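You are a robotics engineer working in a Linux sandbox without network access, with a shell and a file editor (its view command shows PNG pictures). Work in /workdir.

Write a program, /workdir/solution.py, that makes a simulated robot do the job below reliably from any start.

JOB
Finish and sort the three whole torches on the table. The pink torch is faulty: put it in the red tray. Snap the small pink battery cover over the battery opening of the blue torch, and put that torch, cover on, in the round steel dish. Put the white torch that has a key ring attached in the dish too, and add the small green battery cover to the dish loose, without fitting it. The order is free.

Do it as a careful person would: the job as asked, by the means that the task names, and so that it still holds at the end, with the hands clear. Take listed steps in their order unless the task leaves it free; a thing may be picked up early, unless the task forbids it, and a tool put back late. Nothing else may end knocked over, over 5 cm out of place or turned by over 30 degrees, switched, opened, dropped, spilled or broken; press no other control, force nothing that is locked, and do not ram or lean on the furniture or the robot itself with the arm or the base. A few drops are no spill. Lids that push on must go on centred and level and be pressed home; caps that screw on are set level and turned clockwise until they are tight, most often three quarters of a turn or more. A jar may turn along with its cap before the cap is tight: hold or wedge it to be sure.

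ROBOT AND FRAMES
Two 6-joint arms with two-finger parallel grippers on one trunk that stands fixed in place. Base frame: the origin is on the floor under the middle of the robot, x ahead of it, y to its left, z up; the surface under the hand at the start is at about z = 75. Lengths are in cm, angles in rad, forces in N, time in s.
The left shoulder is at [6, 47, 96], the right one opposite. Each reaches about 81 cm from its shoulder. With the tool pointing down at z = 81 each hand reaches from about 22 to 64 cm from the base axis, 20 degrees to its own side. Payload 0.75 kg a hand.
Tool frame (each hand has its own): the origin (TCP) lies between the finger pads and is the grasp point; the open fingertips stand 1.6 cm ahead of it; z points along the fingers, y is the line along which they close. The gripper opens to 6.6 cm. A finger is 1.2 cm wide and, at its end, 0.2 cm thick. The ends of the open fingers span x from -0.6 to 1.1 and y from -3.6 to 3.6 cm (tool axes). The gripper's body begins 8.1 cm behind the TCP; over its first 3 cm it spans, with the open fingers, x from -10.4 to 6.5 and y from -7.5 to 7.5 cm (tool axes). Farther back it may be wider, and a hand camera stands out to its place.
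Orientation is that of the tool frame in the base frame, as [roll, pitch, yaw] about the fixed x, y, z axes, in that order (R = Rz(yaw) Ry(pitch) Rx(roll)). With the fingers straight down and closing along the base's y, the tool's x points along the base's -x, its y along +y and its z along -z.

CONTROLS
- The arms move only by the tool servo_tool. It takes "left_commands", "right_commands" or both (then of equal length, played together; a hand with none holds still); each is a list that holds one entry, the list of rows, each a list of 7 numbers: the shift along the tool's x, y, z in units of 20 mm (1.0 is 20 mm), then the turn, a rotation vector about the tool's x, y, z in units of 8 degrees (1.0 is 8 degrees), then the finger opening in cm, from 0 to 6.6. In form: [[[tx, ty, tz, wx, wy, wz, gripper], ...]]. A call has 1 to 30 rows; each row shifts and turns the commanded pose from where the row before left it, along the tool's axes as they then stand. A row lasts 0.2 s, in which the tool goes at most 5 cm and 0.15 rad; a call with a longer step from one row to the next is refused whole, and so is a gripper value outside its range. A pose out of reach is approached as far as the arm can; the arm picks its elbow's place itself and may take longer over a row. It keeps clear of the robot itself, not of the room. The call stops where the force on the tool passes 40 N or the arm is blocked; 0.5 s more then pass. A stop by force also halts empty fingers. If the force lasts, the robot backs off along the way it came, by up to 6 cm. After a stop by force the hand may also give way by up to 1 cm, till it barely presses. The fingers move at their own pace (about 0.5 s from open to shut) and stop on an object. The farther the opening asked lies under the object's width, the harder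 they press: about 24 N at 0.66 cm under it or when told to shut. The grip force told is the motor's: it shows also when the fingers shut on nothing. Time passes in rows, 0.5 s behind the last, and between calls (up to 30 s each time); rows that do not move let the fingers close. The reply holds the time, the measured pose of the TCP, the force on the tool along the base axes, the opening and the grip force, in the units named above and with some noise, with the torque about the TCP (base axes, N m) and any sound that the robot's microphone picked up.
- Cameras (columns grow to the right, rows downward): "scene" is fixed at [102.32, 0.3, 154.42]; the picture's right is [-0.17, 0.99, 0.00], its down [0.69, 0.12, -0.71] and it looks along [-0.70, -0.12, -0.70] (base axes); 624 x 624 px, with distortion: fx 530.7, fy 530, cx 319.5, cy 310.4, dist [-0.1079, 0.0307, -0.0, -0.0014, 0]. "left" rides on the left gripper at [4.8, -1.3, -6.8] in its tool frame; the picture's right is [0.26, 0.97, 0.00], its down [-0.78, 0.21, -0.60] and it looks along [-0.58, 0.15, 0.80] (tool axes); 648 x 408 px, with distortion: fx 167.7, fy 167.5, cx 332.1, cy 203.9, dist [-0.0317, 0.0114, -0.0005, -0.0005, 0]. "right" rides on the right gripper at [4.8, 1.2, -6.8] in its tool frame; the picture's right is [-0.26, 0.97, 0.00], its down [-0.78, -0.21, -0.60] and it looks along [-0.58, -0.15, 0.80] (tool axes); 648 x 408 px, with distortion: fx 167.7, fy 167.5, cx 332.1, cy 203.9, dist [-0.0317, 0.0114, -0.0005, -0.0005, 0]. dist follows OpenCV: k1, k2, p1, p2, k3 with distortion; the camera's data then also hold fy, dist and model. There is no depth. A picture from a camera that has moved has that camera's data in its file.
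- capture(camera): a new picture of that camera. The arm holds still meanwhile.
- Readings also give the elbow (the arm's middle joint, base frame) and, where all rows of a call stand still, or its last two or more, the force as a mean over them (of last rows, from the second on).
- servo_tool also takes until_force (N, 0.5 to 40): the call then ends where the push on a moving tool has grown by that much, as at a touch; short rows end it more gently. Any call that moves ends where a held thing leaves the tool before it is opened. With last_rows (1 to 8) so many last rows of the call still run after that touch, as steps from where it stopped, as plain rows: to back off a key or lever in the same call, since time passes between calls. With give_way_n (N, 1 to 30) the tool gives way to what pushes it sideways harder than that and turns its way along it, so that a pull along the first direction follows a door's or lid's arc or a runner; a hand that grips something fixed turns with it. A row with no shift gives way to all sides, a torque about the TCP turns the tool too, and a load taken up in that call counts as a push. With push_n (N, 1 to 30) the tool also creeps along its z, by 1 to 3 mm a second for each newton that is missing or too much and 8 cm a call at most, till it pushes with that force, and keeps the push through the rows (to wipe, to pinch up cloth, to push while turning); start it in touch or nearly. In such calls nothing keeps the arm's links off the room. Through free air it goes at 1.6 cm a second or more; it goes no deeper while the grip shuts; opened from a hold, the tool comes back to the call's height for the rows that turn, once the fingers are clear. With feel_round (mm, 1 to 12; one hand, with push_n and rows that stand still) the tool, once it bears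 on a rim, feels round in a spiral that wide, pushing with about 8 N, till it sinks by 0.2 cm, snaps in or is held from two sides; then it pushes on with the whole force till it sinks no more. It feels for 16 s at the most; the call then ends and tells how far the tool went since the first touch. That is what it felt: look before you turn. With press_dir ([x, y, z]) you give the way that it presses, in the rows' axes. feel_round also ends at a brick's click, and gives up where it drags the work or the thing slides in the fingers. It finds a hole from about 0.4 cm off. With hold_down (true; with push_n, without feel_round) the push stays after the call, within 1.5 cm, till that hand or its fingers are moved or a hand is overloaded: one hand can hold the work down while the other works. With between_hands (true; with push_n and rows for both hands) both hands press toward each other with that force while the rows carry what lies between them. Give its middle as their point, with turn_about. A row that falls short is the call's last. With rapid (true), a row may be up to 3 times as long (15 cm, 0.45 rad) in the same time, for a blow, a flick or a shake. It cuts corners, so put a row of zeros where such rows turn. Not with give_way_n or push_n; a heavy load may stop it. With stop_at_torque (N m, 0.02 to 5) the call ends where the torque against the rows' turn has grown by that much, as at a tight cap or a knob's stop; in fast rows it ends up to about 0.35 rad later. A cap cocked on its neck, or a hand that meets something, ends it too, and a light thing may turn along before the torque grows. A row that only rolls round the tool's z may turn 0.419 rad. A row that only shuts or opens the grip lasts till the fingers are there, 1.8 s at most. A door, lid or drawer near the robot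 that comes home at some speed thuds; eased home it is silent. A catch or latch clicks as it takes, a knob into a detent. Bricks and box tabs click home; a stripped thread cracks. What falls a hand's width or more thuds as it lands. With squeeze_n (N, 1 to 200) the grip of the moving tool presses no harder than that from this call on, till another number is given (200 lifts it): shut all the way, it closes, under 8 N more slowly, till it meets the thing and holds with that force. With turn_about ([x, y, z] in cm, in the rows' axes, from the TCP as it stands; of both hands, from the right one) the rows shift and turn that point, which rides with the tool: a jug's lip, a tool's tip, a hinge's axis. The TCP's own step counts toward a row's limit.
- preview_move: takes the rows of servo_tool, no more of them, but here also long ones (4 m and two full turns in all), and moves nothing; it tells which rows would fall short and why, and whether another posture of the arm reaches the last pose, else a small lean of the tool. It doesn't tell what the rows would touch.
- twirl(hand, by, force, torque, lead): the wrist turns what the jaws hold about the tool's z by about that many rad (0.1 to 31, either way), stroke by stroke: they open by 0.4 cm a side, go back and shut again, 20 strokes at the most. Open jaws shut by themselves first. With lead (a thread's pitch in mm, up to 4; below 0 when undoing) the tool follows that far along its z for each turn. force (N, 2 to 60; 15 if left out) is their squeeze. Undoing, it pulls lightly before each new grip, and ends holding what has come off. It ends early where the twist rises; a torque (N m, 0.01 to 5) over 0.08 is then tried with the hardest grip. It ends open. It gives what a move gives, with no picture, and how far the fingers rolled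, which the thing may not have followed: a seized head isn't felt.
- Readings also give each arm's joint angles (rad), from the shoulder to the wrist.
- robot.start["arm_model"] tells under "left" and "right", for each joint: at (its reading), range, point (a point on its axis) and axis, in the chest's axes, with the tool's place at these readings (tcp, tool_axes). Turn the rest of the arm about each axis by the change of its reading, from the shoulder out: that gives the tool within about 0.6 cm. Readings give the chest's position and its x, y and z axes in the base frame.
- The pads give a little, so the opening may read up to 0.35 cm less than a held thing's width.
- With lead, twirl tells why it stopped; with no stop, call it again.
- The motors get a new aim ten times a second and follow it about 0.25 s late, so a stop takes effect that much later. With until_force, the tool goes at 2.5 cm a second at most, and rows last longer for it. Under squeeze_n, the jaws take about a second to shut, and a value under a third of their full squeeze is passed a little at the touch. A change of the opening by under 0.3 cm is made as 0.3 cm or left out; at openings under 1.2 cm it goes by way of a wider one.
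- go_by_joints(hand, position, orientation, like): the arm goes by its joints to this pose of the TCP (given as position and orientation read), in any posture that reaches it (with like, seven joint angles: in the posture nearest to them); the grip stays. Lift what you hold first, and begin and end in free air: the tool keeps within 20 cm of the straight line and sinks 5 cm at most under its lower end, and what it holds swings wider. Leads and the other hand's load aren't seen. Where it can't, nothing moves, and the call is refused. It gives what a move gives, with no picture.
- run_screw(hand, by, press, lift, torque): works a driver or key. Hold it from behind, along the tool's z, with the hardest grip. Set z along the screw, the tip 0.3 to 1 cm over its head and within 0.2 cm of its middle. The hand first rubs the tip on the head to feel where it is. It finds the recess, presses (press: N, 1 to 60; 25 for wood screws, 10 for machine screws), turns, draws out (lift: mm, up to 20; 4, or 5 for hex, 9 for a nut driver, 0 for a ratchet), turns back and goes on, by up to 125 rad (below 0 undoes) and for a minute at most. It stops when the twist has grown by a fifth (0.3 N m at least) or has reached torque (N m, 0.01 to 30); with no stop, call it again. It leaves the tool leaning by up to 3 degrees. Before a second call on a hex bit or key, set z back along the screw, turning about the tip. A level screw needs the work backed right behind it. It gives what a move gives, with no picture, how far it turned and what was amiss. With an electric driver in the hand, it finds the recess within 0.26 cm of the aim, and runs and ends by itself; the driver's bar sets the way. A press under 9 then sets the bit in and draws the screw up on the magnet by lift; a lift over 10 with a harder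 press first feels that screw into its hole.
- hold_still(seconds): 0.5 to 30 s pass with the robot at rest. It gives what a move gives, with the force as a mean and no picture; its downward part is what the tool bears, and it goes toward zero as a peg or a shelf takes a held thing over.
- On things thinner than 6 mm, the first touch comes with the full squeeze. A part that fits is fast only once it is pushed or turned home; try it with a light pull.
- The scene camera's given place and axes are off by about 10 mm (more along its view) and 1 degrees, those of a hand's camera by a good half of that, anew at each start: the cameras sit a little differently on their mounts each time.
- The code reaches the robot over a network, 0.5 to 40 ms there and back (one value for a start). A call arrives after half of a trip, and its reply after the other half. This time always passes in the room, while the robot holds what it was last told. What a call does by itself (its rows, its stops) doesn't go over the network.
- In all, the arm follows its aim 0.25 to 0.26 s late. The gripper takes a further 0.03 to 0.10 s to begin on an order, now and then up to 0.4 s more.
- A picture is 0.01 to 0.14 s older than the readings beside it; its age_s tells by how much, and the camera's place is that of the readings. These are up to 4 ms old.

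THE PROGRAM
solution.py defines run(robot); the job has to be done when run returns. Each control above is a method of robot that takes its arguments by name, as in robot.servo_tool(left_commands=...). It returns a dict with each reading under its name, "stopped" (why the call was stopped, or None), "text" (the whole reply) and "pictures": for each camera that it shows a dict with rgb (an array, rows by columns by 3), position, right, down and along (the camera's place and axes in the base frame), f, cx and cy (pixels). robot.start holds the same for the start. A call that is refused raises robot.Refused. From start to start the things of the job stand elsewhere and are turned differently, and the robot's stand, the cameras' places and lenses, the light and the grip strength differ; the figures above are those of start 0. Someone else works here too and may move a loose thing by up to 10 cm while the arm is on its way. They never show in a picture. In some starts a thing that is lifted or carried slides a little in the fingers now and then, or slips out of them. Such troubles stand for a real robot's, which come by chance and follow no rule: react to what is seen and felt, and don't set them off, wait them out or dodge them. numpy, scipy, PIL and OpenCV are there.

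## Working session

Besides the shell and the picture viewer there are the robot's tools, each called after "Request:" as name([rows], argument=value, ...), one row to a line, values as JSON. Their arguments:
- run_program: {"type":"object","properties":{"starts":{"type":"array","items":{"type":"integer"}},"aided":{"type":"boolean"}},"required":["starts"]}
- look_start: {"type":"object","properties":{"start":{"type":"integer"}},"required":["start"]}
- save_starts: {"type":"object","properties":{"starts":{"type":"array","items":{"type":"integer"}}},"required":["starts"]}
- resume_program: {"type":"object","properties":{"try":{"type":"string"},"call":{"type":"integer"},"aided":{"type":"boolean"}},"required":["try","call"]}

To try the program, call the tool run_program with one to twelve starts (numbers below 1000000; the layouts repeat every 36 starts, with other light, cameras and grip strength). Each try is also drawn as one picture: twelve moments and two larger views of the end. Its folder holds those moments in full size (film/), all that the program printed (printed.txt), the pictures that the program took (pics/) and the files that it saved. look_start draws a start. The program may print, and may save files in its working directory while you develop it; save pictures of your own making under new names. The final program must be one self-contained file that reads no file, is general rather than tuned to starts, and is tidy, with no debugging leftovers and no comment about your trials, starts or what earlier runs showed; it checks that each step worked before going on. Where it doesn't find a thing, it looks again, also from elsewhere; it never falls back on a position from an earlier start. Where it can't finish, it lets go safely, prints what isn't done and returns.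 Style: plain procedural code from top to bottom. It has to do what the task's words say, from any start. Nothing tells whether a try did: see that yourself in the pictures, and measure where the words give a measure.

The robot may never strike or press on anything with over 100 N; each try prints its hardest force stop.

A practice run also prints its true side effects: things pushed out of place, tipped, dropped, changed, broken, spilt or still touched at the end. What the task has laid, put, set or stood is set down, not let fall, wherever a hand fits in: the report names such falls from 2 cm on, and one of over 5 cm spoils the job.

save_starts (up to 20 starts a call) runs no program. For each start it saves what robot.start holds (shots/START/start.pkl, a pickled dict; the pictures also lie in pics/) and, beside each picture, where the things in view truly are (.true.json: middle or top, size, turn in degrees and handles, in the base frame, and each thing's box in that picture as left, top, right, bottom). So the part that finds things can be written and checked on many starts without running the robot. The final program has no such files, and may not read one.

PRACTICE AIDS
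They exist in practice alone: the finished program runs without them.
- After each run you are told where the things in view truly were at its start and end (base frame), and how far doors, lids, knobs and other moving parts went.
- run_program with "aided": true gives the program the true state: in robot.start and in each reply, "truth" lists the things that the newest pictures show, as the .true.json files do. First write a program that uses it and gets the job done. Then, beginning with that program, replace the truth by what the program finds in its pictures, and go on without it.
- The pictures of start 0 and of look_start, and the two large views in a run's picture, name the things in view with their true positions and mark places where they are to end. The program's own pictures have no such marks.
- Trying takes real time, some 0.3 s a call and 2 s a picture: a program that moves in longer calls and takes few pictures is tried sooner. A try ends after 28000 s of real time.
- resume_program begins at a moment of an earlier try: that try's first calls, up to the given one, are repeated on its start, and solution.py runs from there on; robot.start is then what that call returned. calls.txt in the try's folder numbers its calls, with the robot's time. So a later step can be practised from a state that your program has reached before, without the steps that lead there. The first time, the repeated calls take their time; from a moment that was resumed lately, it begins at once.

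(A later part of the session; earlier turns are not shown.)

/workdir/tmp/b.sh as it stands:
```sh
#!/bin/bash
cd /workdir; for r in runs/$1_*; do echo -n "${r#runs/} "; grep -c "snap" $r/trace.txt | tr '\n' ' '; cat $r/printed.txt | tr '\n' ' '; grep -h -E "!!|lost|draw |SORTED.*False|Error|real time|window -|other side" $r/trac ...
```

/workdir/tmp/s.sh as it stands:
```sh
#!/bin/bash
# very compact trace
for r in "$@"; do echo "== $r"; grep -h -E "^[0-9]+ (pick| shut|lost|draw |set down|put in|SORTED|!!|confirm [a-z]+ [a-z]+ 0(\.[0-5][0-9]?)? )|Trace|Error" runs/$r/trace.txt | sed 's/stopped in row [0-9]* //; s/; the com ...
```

Request:
run_program(starts=[96,97,98,99,100,101,102,103,104,105,106,107])

```text
start 96: the program ran to its end; ended at 534 s after 286 calls; force stops 0; side effects: none; picture: runs/079_start96/film.png
truly, at the start (base frame, cm): torch middle [45.2, -4.4, 76.5], turned -79.0 degrees; red reject tray middle [26.9, 32.8, 76.7], turned -19.0 degrees; covered torch middle [32.0, 14.4, 76.5], turned -159.0 degrees; steel parts dish middle [40.3, -19.2, 76.7], turned 114.0 degrees; battery cover middle [24.9, -7.6, 75.2], turned 147.0 degrees; torch middle [59.9, -22.9, 76.2], turned -69.0 degrees; battery cover middle [30.0, 10.0, 75.2], turned 90.0 degrees; mating upper half middle [52.0, 13.8, 75.7], turned 41.0 degrees; lower shell middle [53.5, 9.9, 75.7], turned 71.0 degrees; light module middle [53.4, 3.9, 75.7], turned -131.0 degrees; mating upper half middle [58.0, 9.4, 75.7], turned -166.0 degrees; light module middle [53.1, -2.0, 75.5], turned -96.0 degrees; light module middle [56.6, 2.3, 75.7], turned -106.0 degrees; mating upper half middle [59.9, 13.5, 75.5], turned 161.0 degrees; mating upper half middle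 [59.1, 6.4, 75.9], turned 112.0 degrees; press lever middle [48.9, 51.2, 100.2], turned to -0.0 degrees (shut 0.0, open 100.0)
truly, at the end (base frame, cm): torch middle [24.5, 30.9, 76.9], turned 124.0 degrees; red reject tray middle [26.9, 32.8, 76.7], turned -19.0 degrees; covered torch middle [42.4, -20.4, 76.9], turned 61.0 degrees; steel parts dish middle [40.3, -19.2, 76.7], turned 114.0 degrees; battery cover middle [36.7, -18.7, 75.6], turned 78.0 degrees; torch middle [40.2, -18.0, 76.6], turned 46.0 degrees; press lever middle [48.9, 51.2, 100.2], turned to -0.0 degrees (shut 0.0, open 100.0); press ram middle [54.0, 47.0, 91.0], slid to -0.0 (shut 0.0, open 5.2); battery cover middle [42.5, -21.2, 78.7], turned 59.0 degrees; index card middle [46.0, -57.0, 75.1], turned 90.0 degrees; microfibre cloth middle [24.8, -66.3, 75.3], its own corners [[35.7, -76.5, 75.3], [35.2, -56.0, 75.3], [14.6, -56.5, 75.3], [15.1, -76.9, 75.4]], 100% lying open; hair tie middle [61.7, -36.2, 81.1], turned 90.0 degrees; tuck box lid middle [62.0, -37.0, 80.4], turned to -0.0 degrees (shut 0.0, open 150.0); mating upper half middle [52.0, 13.8, 75.7], turned 41.0 degrees; tuck box middle [61.7, -37.0, 77.7], turned 90.0 degrees; sponge middle [59.5, -56.0, 76.6]
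truly, parts that move: press lever turns from 0 (shut) to 100 (open) degrees: -0 at the start, -0 to -0 on the way, -0 at the end; press ram slides from 0 (shut) to 52 (open) mm: -0 at the start, -0 to -0 on the way, -0 at the end; tuck box lid turns from 0 (shut) to 150 (open) degrees: -0 at the start, -0 to -0 on the way, -0 at the end; screwdriver direction slider slides from 0 (shut) to 7 (open) mm: 0 at the start, 0 to 0 on the way, 0 at the end; screwdriver run key slides from 0 (shut) to 2 (open) mm: -0 at the start, -0 to -0 on the way, -0 at the end; module switch slides from 0 (shut) to 0 (open) mm: -0 at the start, -0 to -0 on the way, -0 at the end; torch button slides from 0 (shut) to 1 (open) mm: -0 at the start, -0 to -0 on the way, -0 at the end

start 97: the program ran to its end; ended at 701 s after 346 calls; force stops 0; side effects: none; picture: runs/079_start97/film.png
truly, at the start (base frame, cm): torch middle [44.9, 0.6, 76.5], turned -107.0 degrees; red reject tray middle [35.4, 28.5, 76.7], turned -124.0 degrees; covered torch middle [34.9, -8.0, 76.5], turned -167.0 degrees; steel parts dish middle [45.7, -24.4, 76.7], turned 53.0 degrees; battery cover middle [33.4, -24.4, 75.2], turned 2.0 degrees; torch middle [59.9, -27.9, 76.2], turned -69.0 degrees; hair tie middle [61.7, -41.2, 81.1], turned 90.0 degrees; tuck box lid middle [62.0, -42.0, 80.4], turned to -0.0 degrees (shut 0.0, open 150.0); tumbler lid middle [73.7, -36.6, 92.5], turned 90.0 degrees; tuck box middle [61.7, -42.0, 77.7], turned 90.0 degrees; battery cover middle [30.0, 5.0, 75.2], turned 90.0 degrees; drinking tumbler middle [73.7, -36.6, 83.4], turned 90.0 degrees; light module middle [62.7, -15.7, 75.7], turned -17.0 degrees; light module middle [57.0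, -10.9, 75.5], turned -80.0 degrees; index card middle [46.0, -62.0, 75.1], turned 90.0 degrees; light module middle [53.1, -7.0, 75.5], turned -96.0 degrees
truly, at the end (base frame, cm): torch middle [35.9, 30.5, 76.6], turned -23.0 degrees; red reject tray middle [35.4, 28.5, 76.7], turned -124.0 degrees; covered torch middle [47.3, -25.6, 76.9], turned 40.0 degrees; steel parts dish middle [45.7, -24.4, 76.7], turned 53.0 degrees; battery cover middle [45.3, -24.5, 75.6], turned 16.0 degrees; torch middle [45.3, -22.8, 76.7], turned 19.0 degrees; press lever middle [48.9, 46.2, 100.2], turned to -0.0 degrees (shut 0.0, open 100.0); press ram middle [54.0, 42.0, 91.0], slid to -0.0 (shut 0.0, open 5.2); battery cover middle [46.5, -25.8, 78.8], turned 43.0 degrees; screw jar middle [41.0, 61.0, 78.0], turned 90.0 degrees; hair tie middle [61.7, -41.2, 81.1], turned 90.0 degrees; index card middle [46.0, -62.0, 75.1], turned 90.0 degrees; tuck box lid middle [62.0, -42.0, 80.4], turned to -0.0 degrees (shut 0.0, open 150.0); microfibre cloth middle [24.8, -71.3, 75.3], its own corners [[35.6, -81.5, 75.3], [35.1, -61.1, 75.3], [14.5, -61.5, 75.3], [15.0, -81.9, 75.4]], 100% lying open; tuck box middle [61.7, -42.0, 77.7], turned 90.0 degrees; mating upper half middle [52.0, 8.8, 75.7], turned 41.0 degrees
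truly, parts that move: tuck box lid turns from 0 (shut) to 150 (open) degrees: -0 at the start, -0 to -0 on the way, -0 at the end; press lever turns from 0 (shut) to 100 (open) degrees: -0 at the start, -0 to -0 on the way, -0 at the end; press ram slides from 0 (shut) to 52 (open) mm: -0 at the start, -0 to -0 on the way, -0 at the end; screwdriver direction slider slides from 0 (shut) to 7 (open) mm: 0 at the start, 0 to 0 on the way, 0 at the end; screwdriver run key slides from 0 (shut) to 2 (open) mm: -0 at the start, -0 to -0 on the way, -0 at the end; module switch slides from 0 (shut) to 0 (open) mm: -0 at the start, -0 to -0 on the way, -0 at the end; torch button slides from 0 (shut) to 1 (open) mm: -0 at the start, -0 to -0 on the way, -0 at the end

start 98: the program ran to its end; ended at 582 s after 293 calls; force stops 0; side effects: none; picture: runs/079_start98/film.png
truly, at the start (base frame, cm): torch middle [52.9, 3.4, 76.5], turned 104.0 degrees; red reject tray middle [36.5, 26.0, 76.7], turned -19.0 degrees; covered torch middle [28.0, 1.5, 76.5], turned 34.0 degrees; steel parts dish middle [53.2, -13.4, 76.7], turned 108.0 degrees; battery cover middle [31.3, -18.6, 75.2], turned -162.0 degrees; torch middle [69.9, -27.9, 76.2], turned -69.0 degrees; battery cover middle [40.0, 5.0, 75.2], turned 90.0 degrees; light module middle [63.1, -7.0, 75.5], turned -96.0 degrees; light module middle [67.0, -10.9, 75.5], turned -80.0 degrees; mating upper half middle [62.0, 8.8, 75.7], turned 41.0 degrees; light module middle [63.4, -1.1, 75.7], turned -131.0 degrees; light module middle [67.3, -5.5, 75.7], turned 59.0 degrees; lower shell middle [63.5, 4.9, 75.7], turned 71.0 degrees; light module middle [66.6, -2.7, 75.7], turned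 -106.0 degrees; light module middle [72.7, -15.7, 75.7], turned -17.0 degrees; press lever middle [58.9, 46.2, 100.2], turned to -0.0 degrees (shut 0.0, open 100.0)
truly, at the end (base frame, cm): torch middle [34.9, 24.9, 76.6], turned 124.0 degrees; red reject tray middle [36.5, 26.0, 76.7], turned -20.0 degrees; covered torch middle [53.7, -14.6, 76.7], turned 38.0 degrees; steel parts dish middle [53.2, -13.4, 76.7], turned 107.0 degrees; torch middle [51.7, -12.1, 76.7], turned 46.0 degrees; press lever middle [58.9, 46.2, 100.2], turned to -0.0 degrees (shut 0.0, open 100.0); press ram middle [64.0, 42.0, 91.0], slid to -0.0 (shut 0.0, open 5.2); screw jar middle [51.0, 61.0, 78.0], turned 90.0 degrees; battery cover middle [52.1, -14.1, 78.0], turned 36.0 degrees; microfibre cloth middle [34.8, -71.3, 75.3], its own corners [[45.6, -81.5, 75.3], [45.1, -61.1, 75.3], [24.5, -61.5, 75.3], [25.0, -81.9, 75.4]], 100% lying open; index card middle [56.0, -62.0, 75.1], turned 90.0 degrees
truly, parts that move: press lever turns from 0 (shut) to 100 (open) degrees: -0 at the start, -0 to -0 on the way, -0 at the end; press ram slides from 0 (shut) to 52 (open) mm: -0 at the start, -0 to -0 on the way, -0 at the end; tuck box lid turns from 0 (shut) to 150 (open) degrees: -0 at the start, -0 to -0 on the way, -0 at the end; torch button slides from 0 (shut) to 1 (open) mm: -0 at the start, -0 to -0 on the way, -0 at the end; module switch slides from 0 (shut) to 0 (open) mm: -0 at the start, -0 to -0 on the way, -0 at the end

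start 99: the program ran to its end; ended at 485 s after 252 calls; force stops 0; side effects: none; picture: runs/079_start99/film.png
truly, at the start (base frame, cm): torch middle [54.0, -7.3, 76.5], turned 109.0 degrees; red reject tray middle [38.2, 31.1, 76.7], turned -6.0 degrees; covered torch middle [27.7, -8.4, 76.5], turned -154.0 degrees; steel parts dish middle [54.8, -27.0, 76.7], turned -119.0 degrees; battery cover middle [30.6, -24.0, 75.2], turned 174.0 degrees; torch middle [69.9, -27.9, 76.2], turned -69.0 degrees; battery cover middle [40.0, 5.0, 75.2], turned 90.0 degrees; mating upper half middle [62.0, 8.8, 75.7], turned 41.0 degrees; lower shell middle [63.5, 4.9, 75.7], turned 71.0 degrees; light module middle [63.4, -1.1, 75.7], turned -131.0 degrees; light module middle [63.1, -7.0, 75.5], turned -96.0 degrees; mating upper half middle [68.0, 4.3, 75.7], turned -166.0 degrees; light module middle [66.6, -2.7, 75.7], turned -106.0 degrees; press lever middle [58.9, 46.2, 100.2], turned to -0.0 degrees (shut 0.0, open 100.0); mating upper half middle [69.1, 1.3, 75.9], turned 112.0 degrees; mating upper half middle [69.9, 8.5, 75.5], turned 161.0 degrees
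truly, at the end (base frame, cm): torch middle [38.5, 32.3, 76.6], turned 159.0 degrees; red reject tray middle [38.2, 31.1, 76.7], turned -6.0 degrees; covered torch middle [55.9, -28.4, 76.8], turned 29.0 degrees; steel parts dish middle [54.8, -27.0, 76.7], turned -118.0 degrees; torch middle [54.3, -25.6, 76.8], turned 11.0 degrees; press lever middle [58.9, 46.2, 100.2], turned to -0.0 degrees (shut 0.0, open 100.0); battery cover middle [55.0, -28.3, 78.7], turned 30.0 degrees; press ram middle [64.0, 42.0, 91.0], slid to -0.0 (shut 0.0, open 5.2); screw jar middle [51.0, 61.0, 78.0], turned 90.0 degrees; microfibre cloth middle [34.8, -71.3, 75.3], its own corners [[45.6, -81.5, 75.3], [45.1, -61.1, 75.3], [24.5, -61.5, 75.3], [25.0, -81.9, 75.4]], 100% lying open
truly, parts that move: press lever turns from 0 (shut) to 100 (open) degrees: -0 at the start, -0 to -0 on the way, -0 at the end; press ram slides from 0 (shut) to 52 (open) mm: -0 at the start, -0 to -0 on the way, -0 at the end; tuck box lid turns from 0 (shut) to 150 (open) degrees: -0 at the start, -0 to -0 on the way, -0 at the end; module switch slides from 0 (shut) to 0 (open) mm: -0 at the start, -0 to -0 on the way, -0 at the end; torch button slides from 0 (shut) to 1 (open) mm: -0 at the start, -0 to -0 on the way, -0 at the end

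start 100: the program ran to its end; ended at 544 s after 279 calls; force stops 0; side effects: none; picture: runs/079_start100/film.png
truly, at the start (base frame, cm): torch middle [43.2, 9.6, 76.5], turned -87.0 degrees; red reject tray middle [31.6, 27.9, 76.7], turned 59.0 degrees; covered torch middle [26.6, -12.1, 76.5], turned -134.0 degrees; steel parts dish middle [46.7, -9.3, 76.7], turned -86.0 degrees; battery cover middle [32.8, -23.2, 75.2], turned -170.0 degrees; torch middle [64.9, -27.9, 76.2], turned -69.0 degrees; battery cover middle [35.0, 5.0, 75.2], turned 90.0 degrees; light module middle [58.1, -7.0, 75.5], turned -96.0 degrees; light module middle [62.0, -10.9, 75.5], turned -80.0 degrees; hair tie middle [66.7, -41.2, 81.1], turned 90.0 degrees; light module middle [67.7, -15.7, 75.7], turned -17.0 degrees; light module middle [62.3, -5.5, 75.7], turned 59.0 degrees; tuck box lid middle [67.0, -42.0, 80.4], turned to -0.0 degrees (shut 0.0, open 150.0); mating upper half middle [57.0, 8.8, 75.7], turned 41.0 degrees; light module middle [58.4, -1.1, 75.7], turned -131.0 degrees; light module middle [61.6, -2.7, 75.7], turned -106.0 degrees
truly, at the end (base frame, cm): torch middle [29.7, 26.0, 76.6], turned -32.0 degrees; red reject tray middle [31.6, 27.9, 76.7], turned 59.0 degrees; covered torch middle [48.0, -11.2, 76.6], turned 52.0 degrees; steel parts dish middle [46.7, -9.3, 76.7], turned -86.0 degrees; battery cover middle [46.9, -10.1, 75.7], turned 49.0 degrees; torch middle [46.2, -8.1, 77.0], turned -136.0 degrees; press lever middle [53.9, 46.2, 100.2], turned to -0.0 degrees (shut 0.0, open 100.0); press ram middle [59.0, 42.0, 91.0], slid to -0.0 (shut 0.0, open 5.2); screw jar middle [46.0, 61.0, 78.0], turned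 90.0 degrees; battery cover middle [46.0, -10.8, 77.0], turned 52.0 degrees; microfibre cloth middle [29.8, -71.3, 75.3], its own corners [[40.6, -81.5, 75.3], [40.1, -61.1, 75.3], [19.5, -61.5, 75.3], [20.0, -81.9, 75.4]], 100% lying open; index card middle [51.0, -62.0, 75.1], turned 90.0 degrees; torch button middle [45.2, -8.0, 77.7], slid to -0.0 (shut 0.0, open 0.1); hair tie middle [66.7, -41.2, 81.1], turned 90.0 degrees; tuck box lid middle [67.0, -42.0, 80.4], turned to -0.0 degrees (shut 0.0, open 150.0)
truly, parts that move: tuck box lid turns from 0 (shut) to 150 (open) degrees: -0 at the start, -0 to -0 on the way, -0 at the end; press lever turns from 0 (shut) to 100 (open) degrees: -0 at the start, -0 to -0 on the way, -0 at the end; press ram slides from 0 (shut) to 52 (open) mm: -0 at the start, -0 to -0 on the way, -0 at the end; screwdriver direction slider slides from 0 (shut) to 7 (open) mm: 0 at the start, 0 to 0 on the way, 0 at the end; torch button slides from 0 (shut) to 1 (open) mm: -0 at the start, -0 to -0 on the way, -0 at the end; module switch slides from 0 (shut) to 0 (open) mm: -0 at the start, -0 to -0 on the way, -0 at the end

start 101: the program ran to its end; ended at 443 s after 236 calls; force stops 0; side effects: none; picture: runs/079_start101/film.png
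truly, at the start (base frame, cm): torch middle [40.5, 3.6, 76.5], turned 139.0 degrees; red reject tray middle [31.4, 27.6, 76.7], turned 166.0 degrees; covered torch middle [21.5, -18.1, 76.5], turned 171.0 degrees; steel parts dish middle [47.7, -26.6, 76.7], turned -108.0 degrees; battery cover middle [31.1, -16.9, 75.2], turned 5.0 degrees; torch middle [59.9, -32.9, 76.2], turned -69.0 degrees; battery cover middle [30.0, 0.0, 75.2], turned 90.0 degrees; hair tie middle [61.7, -46.2, 81.1], turned 90.0 degrees; tuck box lid middle [62.0, -47.0, 80.4], turned to -0.0 degrees (shut 0.0, open 150.0); tuck box middle [61.7, -47.0, 77.7], turned 90.0 degrees; index card middle [46.0, -67.0, 75.1], turned 90.0 degrees; tumbler lid middle [73.7, -41.6, 92.5], turned 90.0 degrees; mating upper half middle [52.0, 3.8, 75.7], turned 41.0 degrees; sponge middle [59.5, -66.0, 76.6]; lower shell middle [53.5, -0.1, 75.7], turned 71.0 degrees; drinking tumbler middle [73.7, -41.6, 83.4], turned 90.0 degrees
truly, at the end (base frame, cm): torch middle [32.4, 29.6, 76.6], turned 145.0 degrees; red reject tray middle [31.4, 27.6, 76.7], turned 166.0 degrees; covered torch middle [49.3, -28.4, 76.9], turned 44.0 degrees; steel parts dish middle [47.7, -26.6, 76.7], turned -108.0 degrees; battery cover middle [44.8, -24.7, 75.6], turned 55.0 degrees; torch middle [47.6, -25.6, 76.6], turned 28.0 degrees; press ram middle [54.0, 37.0, 91.0], slid to -0.0 (shut 0.0, open 5.2); battery cover middle [48.8, -28.8, 78.8], turned 44.0 degrees; hair tie middle [61.7, -46.2, 81.1], turned 90.0 degrees; tuck box lid middle [62.0, -47.0, 80.4], turned to -0.0 degrees (shut 0.0, open 150.0); tuck box middle [61.7, -47.0, 77.7], turned 90.0 degrees; index card middle [46.0, -67.0, 75.1],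 turned 90.0 degrees; light module middle [53.1, -12.0, 75.5], turned -96.0 degrees; light module middle [57.0, -15.9, 75.5], turned -80.0 degrees; pliers middle [24.9, 73.8, 75.8], turned 180.0 degrees
truly, parts that move: tuck box lid turns from 0 (shut) to 150 (open) degrees: -0 at the start, -0 to -0 on the way, -0 at the end; press ram slides from 0 (shut) to 52 (open) mm: -0 at the start, -0 to -0 on the way, -0 at the end; screwdriver direction slider slides from 0 (shut) to 7 (open) mm: 0 at the start, 0 to 0 on the way, 0 at the end; screwdriver run key slides from 0 (shut) to 2 (open) mm: -0 at the start, -0 to -0 on the way, -0 at the end; press lever turns from 0 (shut) to 100 (open) degrees: -0 at the start, -0 to -0 on the way, -0 at the end; torch button slides from 0 (shut) to 1 (open) mm: -0 at the start, -0 to -0 on the way, -0 at the end; module switch slides from 0 (shut) to 0 (open) mm: -0 at the start, -0 to -0 on the way, -0 at the end

start 102: the program ran to its end; ended at 561 s after 282 calls; force stops 0; side effects: none; picture: runs/079_start102/film.png
truly, at the start (base frame, cm): torch middle [48.1, 2.4, 76.5], turned -122.0 degrees; red reject tray middle [37.7, 38.4, 76.7], turned 19.0 degrees; covered torch middle [21.6, -3.0, 76.5], turned -102.0 degrees; steel parts dish middle [43.9, -17.5, 76.7], turned 82.0 degrees; battery cover middle [38.6, -31.6, 75.2], turned -164.0 degrees; torch middle [64.9, -22.9, 76.2], turned -69.0 degrees; battery cover middle [35.0, 10.0, 75.2], turned 90.0 degrees; mating upper half middle [57.0, 13.8, 75.7], turned 41.0 degrees; lower shell middle [58.5, 9.9, 75.7], turned 71.0 degrees; light module middle [58.4, 3.9, 75.7], turned -131.0 degrees; light module middle [58.1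, -2.0, 75.5], turned -96.0 degrees; hair tie middle [66.7, -36.2, 81.1], turned 90.0 degrees; mating upper half middle [63.0, 9.3, 75.7], turned -166.0 degrees; light module middle [61.6, 2.3, 75.7], turned -106.0 degrees; light module middle [62.0, -5.9, 75.5], turned -80.0 degrees; mating upper half middle [64.1, 6.3, 75.9], turned 112.0 degrees
truly, at the end (base frame, cm): torch middle [38.5, 37.9, 76.9], turned -11.0 degrees; red reject tray middle [37.7, 38.4, 76.7], turned 19.0 degrees; covered torch middle [45.9, -18.8, 76.9], turned 64.0 degrees; steel parts dish middle [43.8, -17.5, 76.7], turned 82.0 degrees; battery cover middle [42.5, -17.1, 75.6], turned -120.0 degrees; torch middle [42.6, -15.5, 76.7], turned 18.0 degrees; press lever middle [53.9, 51.2, 100.2], turned to -0.0 degrees (shut 0.0, open 100.0); battery cover middle [46.1, -19.7, 78.7], turned 64.0 degrees; press ram middle [59.0, 47.0, 91.0], slid to -0.0 (shut 0.0, open 5.2); microfibre cloth middle [29.8, -66.3, 75.3], its own corners [[40.6, -76.5, 75.3], [40.1, -56.1, 75.3], [19.5, -56.5, 75.3], [20.0, -76.9, 75.4]], 100% lying open; index card middle [51.0, -57.0, 75.1], turned 90.0 degrees; screw jar middle [46.0, 66.0, 78.0], turned 90.0 degrees; hair tie middle [66.7, -36.2, 81.1], turned 90.0 degrees; tuck box lid middle [67.0, -37.0, 80.4], turned to -0.0 degrees (shut 0.0, open 150.0); mating upper half middle [57.0, 13.8, 75.7], turned 41.0 degrees
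truly, parts that move: press lever turns from 0 (shut) to 100 (open) degrees: -0 at the start, -0 to -0 on the way, -0 at the end; press ram slides from 0 (shut) to 52 (open) mm: -0 at the start, -0 to -0 on the way, -0 at the end; tuck box lid turns from 0 (shut) to 150 (open) degrees: -0 at the start, -0 to -0 on the way, -0 at the end; screwdriver direction slider slides from 0 (shut) to 7 (open) mm: 0 at the start, 0 to 0 on the way, 0 at the end; module switch slides from 0 (shut) to 0 (open) mm: -0 at the start, -0 to -0 on the way, -0 at the end; torch button slides from 0 (shut) to 1 (open) mm: -0 at the start, -0 to -0 on the way, -0 at the end

start 103: the program ran to its end; ended at 719 s after 338 calls; force stops 1, the hardest at 49 N; side effects: none; picture: runs/079_start103/film.png
truly, at the start (base frame, cm): torch middle [39.9, -5.6, 76.5], turned -86.0 degrees; red reject tray middle [31.5, 15.3, 76.7], turned 7.0 degrees; covered torch middle [20.9, -10.9, 76.5], turned -27.0 degrees; steel parts dish middle [42.7, -30.3, 76.7], turned 155.0 degrees; battery cover middle [26.3, -41.0, 75.2], turned 28.0 degrees; torch middle [59.9, -32.9, 76.2], turned -69.0 degrees; hair tie middle [61.7, -46.2, 81.1], turned 90.0 degrees; tuck box lid middle [62.0, -47.0, 80.4], turned to -0.0 degrees (shut 0.0, open 150.0); battery cover middle [30.0, 0.0, 75.2], turned 90.0 degrees; tuck box middle [61.7, -47.0, 77.7], turned 90.0 degrees; tumbler lid middle [73.7, -41.6, 92.5], turned 90.0 degrees; drinking tumbler middle [73.7, -41.6, 83.4], turned 90.0 degrees; sponge middle [59.5, -66.0, 76.6]; index card middle [46.0, -67.0, 75.1], turned 90.0 degrees; mating upper half middle [52.0, 3.8, 75.7], turned 41.0 degrees; lower shell middle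 [53.5, -0.1, 75.7], turned 71.0 degrees
truly, at the end (base frame, cm): torch middle [31.9, 14.7, 76.9], turned -46.0 degrees; red reject tray middle [31.5, 15.3, 76.7], turned 7.0 degrees; covered torch middle [43.8, -32.8, 76.9], turned 30.0 degrees; steel parts dish middle [42.7, -30.3, 76.7], turned 155.0 degrees; battery cover middle [41.3, -31.9, 75.6], turned 19.0 degrees; torch middle [42.6, -29.1, 76.7], turned 5.0 degrees; battery cover middle [43.3, -33.3, 78.8], turned 30.0 degrees; hair tie middle [61.7, -46.2, 81.1], turned 90.0 degrees; tuck box lid middle [62.0, -47.0, 80.4], turned to -0.0 degrees (shut 0.0, open 150.0); index card middle [46.0, -67.0, 75.1], turned 90.0 degrees; tuck box middle [61.7, -47.0, 77.7], turned 90.0 degrees; module switch middle [53.0, -13.2, 76.3], slid to -0.0 (shut 0.0, open 0.0); microfibre cloth middle [24.8, -76.3, 75.3], its own corners [[35.6, -86.5, 75.3], [35.1, -66.1, 75.3], [14.5, -66.5, 75.3], [15.0, -86.9, 75.4]], 100% lying open; light module middle [53.1, -12.0, 75.5], turned -96.0 degrees; light module middle [57.0, -15.9, 75.5], turned -80.0 degrees; pliers middle [24.9, 73.8, 75.8], turned 180.0 degrees
truly, parts that move: tuck box lid turns from 0 (shut) to 150 (open) degrees: -0 at the start, -0 to -0 on the way, -0 at the end; press ram slides from 0 (shut) to 52 (open) mm: -0 at the start, -0 to -0 on the way, -0 at the end; screwdriver direction slider slides from 0 (shut) to 7 (open) mm: 0 at the start, 0 to 0 on the way, 0 at the end; screwdriver run key slides from 0 (shut) to 2 (open) mm: -0 at the start, -0 to -0 on the way, -0 at the end; press lever turns from 0 (shut) to 100 (open) degrees: -0 at the start, -0 to -0 on the way, -0 at the end; torch button slides from 0 (shut) to 1 (open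) mm: -0 at the start, -0 to -0 on the way, -0 at the end; module switch slides from 0 (shut) to 0 (open) mm: -0 at the start, -0 to -0 on the way, -0 at the end

start 104: the program ran to its end; ended at 514 s after 262 calls; force stops 0; side effects: none; picture: runs/079_start104/film.png
truly, at the start (base frame, cm): torch middle [44.4, 4.6, 76.5], turned 70.0 degrees; red reject tray middle [27.5, 3.7, 76.7], turned -174.0 degrees; covered torch middle [24.3, -16.4, 76.5], turned -108.0 degrees; steel parts dish middle [44.3, -20.6, 76.7], turned 179.0 degrees; battery cover middle [30.4, -38.9, 75.2], turned -106.0 degrees; torch middle [64.9, -32.9, 76.2], turned -69.0 degrees; battery cover middle [35.0, 0.0, 75.2], turned 90.0 degrees; mating upper half middle [57.0, 3.8, 75.7], turned 41.0 degrees; lower shell middle [58.5, -0.1, 75.7], turned 71.0 degrees; light module middle [58.4, -6.1, 75.7], turned -131.0 degrees; hair tie middle [66.7, -46.2, 81.1], turned 90.0 degrees; tuck box lid middle [67.0, -47.0, 80.4], turned to -0.0 degrees (shut 0.0, open 150.0); light module middle [58.1, -12.0, 75.5], turned -96.0 degrees; light module middle [62.0, -15.9, 75.5], turned -80.0 degrees; mating upper half middle [63.0, -0.7, 75.7], turned -166.0 degrees; light module middle [61.6, -7.7, 75.7], turned -106.0 degrees
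truly, at the end (base frame, cm): torch middle [30.0, 6.6, 77.0], turned 128.0 degrees; red reject tray middle [27.5, 3.7, 76.7], turned -174.0 degrees; covered torch middle [46.1, -22.1, 76.6], turned 41.0 degrees; steel parts dish middle [44.3, -20.6, 76.7], turned 179.0 degrees; battery cover middle [43.8, -21.7, 75.6], turned -127.0 degrees; torch middle [44.0, -19.0, 76.6], turned -151.0 degrees; press lever middle [53.9, 41.2, 100.2], turned to -0.0 degrees (shut 0.0, open 100.0); press ram middle [59.0, 37.0, 91.0], slid to -0.0 (shut 0.0, open 5.2); battery cover middle [44.2, -21.4, 76.5], turned 41.0 degrees; torch button middle [42.9, -18.4, 76.5], slid to -0.0 (shut 0.0, open 0.1); hair tie middle [66.7, -46.2, 81.1], turned 90.0 degrees; index card middle [51.0, -67.0, 75.1], turned 90.0 degrees
truly, parts that move: tuck box lid turns from 0 (shut) to 150 (open) degrees: -0 at the start, -0 to -0 on the way, -0 at the end; press lever turns from 0 (shut) to 100 (open) degrees: -0 at the start, -0 to -0 on the way, -0 at the end; press ram slides from 0 (shut) to 52 (open) mm: -0 at the start, -0 to -0 on the way, -0 at the end; screwdriver direction slider slides from 0 (shut) to 7 (open) mm: 0 at the start, 0 to 0 on the way, 0 at the end; screwdriver run key slides from 0 (shut) to 2 (open) mm: -0 at the start, -0 to -0 on the way, -0 at the end; torch button slides from 0 (shut) to 1 (open) mm: -0 at the start, -0 to -0 on the way, -0 at the end

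start 105: the program ran to its end; ended at 1027 s after 403 calls; force stops 0; side effects: none; picture: runs/079_start105/film.png
truly, at the start (base frame, cm): torch middle [45.5, -4.2, 76.5], turned 47.0 degrees; red reject tray middle [32.0, 24.4, 76.7], turned 54.0 degrees; covered torch middle [25.9, -1.2, 76.5], turned 85.0 degrees; steel parts dish middle [44.3, -20.2, 76.7], turned 112.0 degrees; battery cover middle [27.8, -15.9, 75.2], turned 165.0 degrees; torch middle [59.9, -27.9, 76.2], turned -69.0 degrees; battery cover middle [30.0, 5.0, 75.2], turned 90.0 degrees; mating upper half middle [52.0, 8.8, 75.7], turned 41.0 degrees; lower shell middle [53.5, 4.9, 75.7], turned 71.0 degrees; light module middle [53.4, -1.1, 75.7], turned -131.0 degrees; light module middle [53.1, -7.0, 75.5], turned -96.0 degrees; light module middle [57.0, -10.9, 75.5], turned -80.0 degrees; light module middle [56.6, -2.7, 75.7], turned -106.0 degrees; mating upper half middle [58.0, 4.3, 75.7], turned -166.0 degrees; mating upper half middle [59.1, 1.3, 75.9], turned 112.0 degrees; light module middle [57.3, -5.5, 75.7], turned 59.0 degrees
truly, at the end (base frame, cm): torch middle [33.3, 26.1, 76.6], turned 140.0 degrees; red reject tray middle [32.0, 24.4, 76.7], turned 54.0 degrees; covered torch middle [44.2, -20.6, 76.6], turned 41.0 degrees; steel parts dish middle [44.3, -20.2, 76.7], turned 112.0 degrees; battery cover middle [42.7, -18.1, 75.6], turned -152.0 degrees; torch middle [41.9, -18.8, 77.4], turned 46.0 degrees; press lever middle [48.9, 46.2, 100.2], turned to -0.0 degrees (shut 0.0, open 100.0); press ram middle [54.0, 42.0, 91.0], slid to -0.0 (shut 0.0, open 5.2); battery cover middle [42.3, -19.9, 76.1], turned 41.0 degrees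; screw jar middle [41.0, 61.0, 78.0], turned 90.0 degrees; hair tie middle [61.7, -41.2, 81.1], turned 90.0 degrees; index card middle [46.0, -62.0, 75.1], turned 90.0 degrees; tuck box lid middle [62.0, -42.0, 80.4], turned to -0.0 degrees (shut 0.0, open 150.0); microfibre cloth middle [24.8, -71.3, 75.3], its own corners [[35.6, -81.5, 75.3], [35.1, -61.1, 75.3], [14.5, -61.5, 75.3], [15.0, -81.9, 75.4]], 100% lying open; tuck box middle [61.7, -42.0, 77.7], turned 90.0 degrees; mating upper half middle [52.0, 8.8, 75.7], turned 41.0 degrees
truly, parts that move: press lever turns from 0 (shut) to 100 (open) degrees: -0 at the start, -0 to -0 on the way, -0 at the end; press ram slides from 0 (shut) to 52 (open) mm: -0 at the start, -0 to -0 on the way, -0 at the end; screwdriver direction slider slides from 0 (shut) to 7 (open) mm: 0 at the start, 0 to 0 on the way, 0 at the end; screwdriver run key slides from 0 (shut) to 2 (open) mm: -0 at the start, -0 to -0 on the way, -0 at the end; tuck box lid turns from 0 (shut) to 150 (open) degrees: -0 at the start, -0 to -0 on the way, -0 at the end; module switch slides from 0 (shut) to 0 (open) mm: -0 at the start, -0 to -0 on the way, -0 at the end; torch button slides from 0 (shut) to 1 (open) mm: -0 at the start, -0 to -0 on the way, -0 at the end

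start 106: the program ran to its end; ended at 564 s after 281 calls; force stops 0; side effects: none; picture: runs/079_start106/film.png
truly, at the start (base frame, cm): torch middle [50.2, -2.5, 76.5], turned -87.0 degrees; red reject tray middle [27.2, 15.0, 76.7], turned 179.0 degrees; covered torch middle [29.7, -5.3, 76.5], turned 18.0 degrees; steel parts dish middle [52.4, -18.2, 76.7], turned -110.0 degrees; battery cover middle [35.1, -14.3, 75.2], turned 51.0 degrees; torch middle [69.9, -27.9, 76.2], turned -69.0 degrees; battery cover middle [40.0, 5.0, 75.2], turned 90.0 degrees; mating upper half middle [62.0, 8.8, 75.7], turned 41.0 degrees; lower shell middle [63.5, 4.9, 75.7], turned 71.0 degrees; light module middle [63.4, -1.1, 75.7], turned -131.0 degrees; light module middle [63.1, -7.0, 75.5], turned -96.0 degrees; mating upper half middle [68.0, 4.3, 75.7], turned -166.0 degrees; light module middle [66.6, -2.7, 75.7], turned -106.0 degrees; mating upper half middle [69.1, 1.3, 75.9], turned 112.0 degrees; light module middle [67.3, -5.5, 75.7], turned 59.0 degrees; mating upper half middle [69.9, 8.5, 75.5], turned 161.0 degrees
truly, at the end (base frame, cm): torch middle [27.4, 15.0, 76.9], turned 121.0 degrees; red reject tray middle [27.2, 15.0, 76.7], turned 179.0 degrees; covered torch middle [53.0, -19.7, 76.6], turned 47.0 degrees; steel parts dish middle [52.4, -18.2, 76.7], turned -110.0 degrees; torch middle [51.8, -15.9, 77.0], turned -133.0 degrees; press lever middle [58.9, 46.2, 100.2], turned to -0.0 degrees (shut 0.0, open 100.0); press ram middle [64.0, 42.0, 91.0], slid to -0.0 (shut 0.0, open 5.2); battery cover middle [51.1, -19.1, 76.8], turned 47.0 degrees; screw jar middle [51.0, 61.0, 78.0], turned 90.0 degrees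; microfibre cloth middle [34.8, -71.3, 75.3], its own corners [[45.6, -81.5, 75.3], [45.1, -61.1, 75.3], [24.5, -61.5, 75.3], [25.0, -81.9, 75.4]], 100% lying open
truly, parts that move: press lever turns from 0 (shut) to 100 (open) degrees: -0 at the start, -0 to -0 on the way, -0 at the end; press ram slides from 0 (shut) to 52 (open) mm: -0 at the start, -0 to -0 on the way, -0 at the end; screwdriver direction slider slides from 0 (shut) to 7 (open) mm: 0 at the start, 0 to 0 on the way, 0 at the end; tuck box lid turns from 0 (shut) to 150 (open) degrees: -0 at the start, -0 to -0 on the way, -0 at the end; torch button slides from 0 (shut) to 1 (open) mm: -0 at the start, -0 to -0 on the way, -0 at the end

start 107: the program ran to its end; ended at 519 s after 272 calls; force stops 0; side effects: none; picture: runs/079_start107/film.png
truly, at the start (base frame, cm): torch middle [42.5, 1.5, 76.5], turned -162.0 degrees; red reject tray middle [30.7, 25.7, 76.7], turned 105.0 degrees; covered torch middle [27.1, 3.1, 76.5], turned 49.0 degrees; steel parts dish middle [46.5, -21.5, 76.7], turned 113.0 degrees; battery cover middle [29.8, -32.1, 75.2], turned 134.0 degrees; torch middle [64.9, -22.9, 76.2], turned -69.0 degrees; battery cover middle [35.0, 10.0, 75.2], turned 90.0 degrees; hair tie middle [66.7, -36.2, 81.1], turned 90.0 degrees; tuck box lid middle [67.0, -37.0, 80.4], turned to -0.0 degrees (shut 0.0, open 150.0); tuck box middle [66.7, -37.0, 77.7], turned 90.0 degrees; tumbler lid middle [78.7, -31.6, 92.5], turned 90.0 degrees; mating upper half middle [57.0, 13.8, 75.7], turned 41.0 degrees; light module middle [58.4, 3.9, 75.7], turned -131.0 degrees; lower shell middle [58.5, 9.9, 75.7], turned 71.0 degrees; index card middle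 [51.0, -57.0, 75.1], turned 90.0 degrees; light module middle [58.1, -2.0, 75.5], turned -96.0 degrees
truly, at the end (base frame, cm): torch middle [28.8, 24.1, 76.6], turned -33.0 degrees; red reject tray middle [30.7, 25.7, 76.7], turned 105.0 degrees; covered torch middle [48.1, -22.9, 76.9], turned 44.0 degrees; steel parts dish middle [46.5, -21.5, 76.7], turned 113.0 degrees; battery cover middle [46.3, -21.5, 75.6], turned 30.0 degrees; torch middle [46.2, -19.8, 76.7], turned 22.0 degrees; battery cover middle [47.8, -23.6, 78.8], turned 44.0 degrees; microfibre cloth middle [29.8, -66.3, 75.3], its own corners [[40.6, -76.5, 75.3], [40.1, -56.1, 75.3], [19.5, -56.5, 75.3], [20.0, -76.9, 75.4]], 100% lying open; index card middle [51.0, -57.0, 75.1], turned 90.0 degrees; hair tie middle [66.7, -36.2, 81.1], turned 90.0 degrees; tuck box lid middle [67.0, -37.0, 80.4], turned to -0.0 degrees (shut 0.0, open 150.0); mating upper half middle [57.0, 13.8, 75.7], turned 41.0 degrees
truly, parts that move: tuck box lid turns from 0 (shut) to 150 (open) degrees: -0 at the start, -0 to -0 on the way, -0 at the end; press ram slides from 0 (shut) to 52 (open) mm: -0 at the start, -0 to -0 on the way, -0 at the end; screwdriver direction slider slides from 0 (shut) to 7 (open) mm: 0 at the start, 0 to 0 on the way, 0 at the end; press lever turns from 0 (shut) to 100 (open) degrees: -0 at the start, -0 to -0 on the way, -0 at the end; torch button slides from 0 (shut) to 1 (open) mm: -0 at the start, -0 to -0 on the way, -0 at the end
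```

```bash
cd /workdir; tmp/b.sh 079; W=700 tmp/s.sh 079_start103 079_start105 079_start97; grep -h -B6 -A4 "force" runs/079_start103/trace.txt | cut -c1-170
```

```text
079_start100 1 64 SORTED green cover False False|80 !! drop|80 lost green cover 0.0|85 SORTED green cover False False|94  other side |279 |
079_start101 1 236 |
079_start102 1 282 |
079_start103 1 69 !! drop|69 lost green cover 0.0|73 SORTED green cover False False|84 !! (right hand): the force on the tool passed its limit at 49 N (th|89 SORTED green cover False False|338 |
079_start104 1 107 draw left 9.6 3.6 |262 |
079_start105 1 92 SORTED white torch False False|112 SORTED white torch False False|132 SORTED white torch False False|314 SORTED white torch False False|320 SORTED white torch False False|340 SORTED white torch False False|360 SORTED white torch False False|403 |
079_start106 1 281 |
079_start107 1 272 |
079_start96 1 286 |
079_start97 1 221  window -0.1607256|346 |
079_start98 1 64 SORTED green cover False False|293 |
079_start99 1 252 |
== 079_start103
31 left pink-torch (180,30,8,2.35) shut 2.48 PUT => True True
58 right green-cover (180,-12,0,-0.2) shut 1.16 PUT [69 !! (right hand): the held thing left the tool] [69 lost green cover 0.0] => False False
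76 right green-cover (180,12,0,-0.2) [84 !! (right hand): the force on the tool passed its limit at 49 N] shut 2.65 => False False
92 right green-cover (180,24,0,-0.2) shut 1.16 PUT => True True
138 right white-torch (0,0,8,2.4) shut 2.41 PUT => True True
166 left pink-cover (0,0,0,-0.2)
176 right blue-torch (0,-15,0,2.475) shut 2.41 SET
205 right blue-torch (0,24,0,-1.1) shut 2.14 SET
229 right blue-torch (0,40,0,-1.1) shut 2.14
252 left pink-cover (180,-24,0,-0.2) shut 1.19 [319 !! heard: snap] PUT => True True

== 079_start105
32 left pink-torch (0,-15,-21,2.475) shut 2.44 PUT => True True
60 right green-cover (0,0,0,-0.2) shut 1.19 PUT => True True
 [89 confirm white torch 0.39 [192] <[ 66.46 -38.69 76.5 ] [ -0. 7. -91.]>] => False False
 => False False
 => False False
135 left pink-cover (0,0,0,-0.2)
144 left blue-torch (0,0,8,2.4) shut 2.44 SET
169 right blue-torch (0,24,0,-1.1) shut 2.18 SET
193 right blue-torch (0,40,0,-1.1) shut 2.18
215 left pink-cover (180,-24,0,-0.2) shut 1.19 [275 !! heard: snap] PUT => True True
 => False False
 [317 confirm white torch 0.4 [183] <[ 66.61 -38.58 76.5 ] [ 0. 7. -91.]>] => False False
 => False False
 => False False
379 right white-torch (0,0,8,2.4) shut 2.44 PUT => True True

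== 079_start97
30 left pink-torch (180,30,8,2.35) shut 2.44 PUT => True True
59 right green-cover (0,0,0,-0.2) shut 1.2 PUT => True True
87 right white-torch (0,0,8,2.4) shut 2.52 PUT => True True
114 left pink-cover (0,0,0,-0.2)
126 right blue-torch (0,0,0,2.4) shut 2.44 SET
151 right blue-torch (0,24,0,-1.1) shut 2.96 SET
183 left blue-torch (0,24,0,-1.1) shut 2.16 SET
210 right blue-torch (0,40,0,-1.1) shut 2.16 SET
237 right blue-torch (0,40,0,-1.1) shut 2.14
261 left pink-cover (180,-24,0,-0.2) shut 1.15 [327 !! heard: snap] PUT => True True

73 reach green cover 0.3 0.3
76 confirm green cover 0.92 [204] <[ 26.55 -41.06  75.  ] [  0.   0. 105.]>
76 pick right green cover (180, 12, 0, -0.2) 1.27
78  near True [149] 0.99 <[ 26.54 -41.07  75.  ] [  0.   0. 106.]>
81  near True [91] 0.79 <[ 26.54 -41.08  75.  ] [  0.   0. 106.]>
81  hollow 0.0
84 !! stopped in row 5 (right hand): the force on the tool passed its limit at 49 N (the readings are from after the stop); the commanded pose is now the measured one
84  at [-0.06 -0.02 -0.04 -0.5   0.6  -1.1 ] [-3.6  0.   3.7]
84  shut 2.65 1.27 [ 0.02  0.    0.03 -0.    0.3   0.  ]
89   changed dish 0.0
89   changed tray 0.0
```

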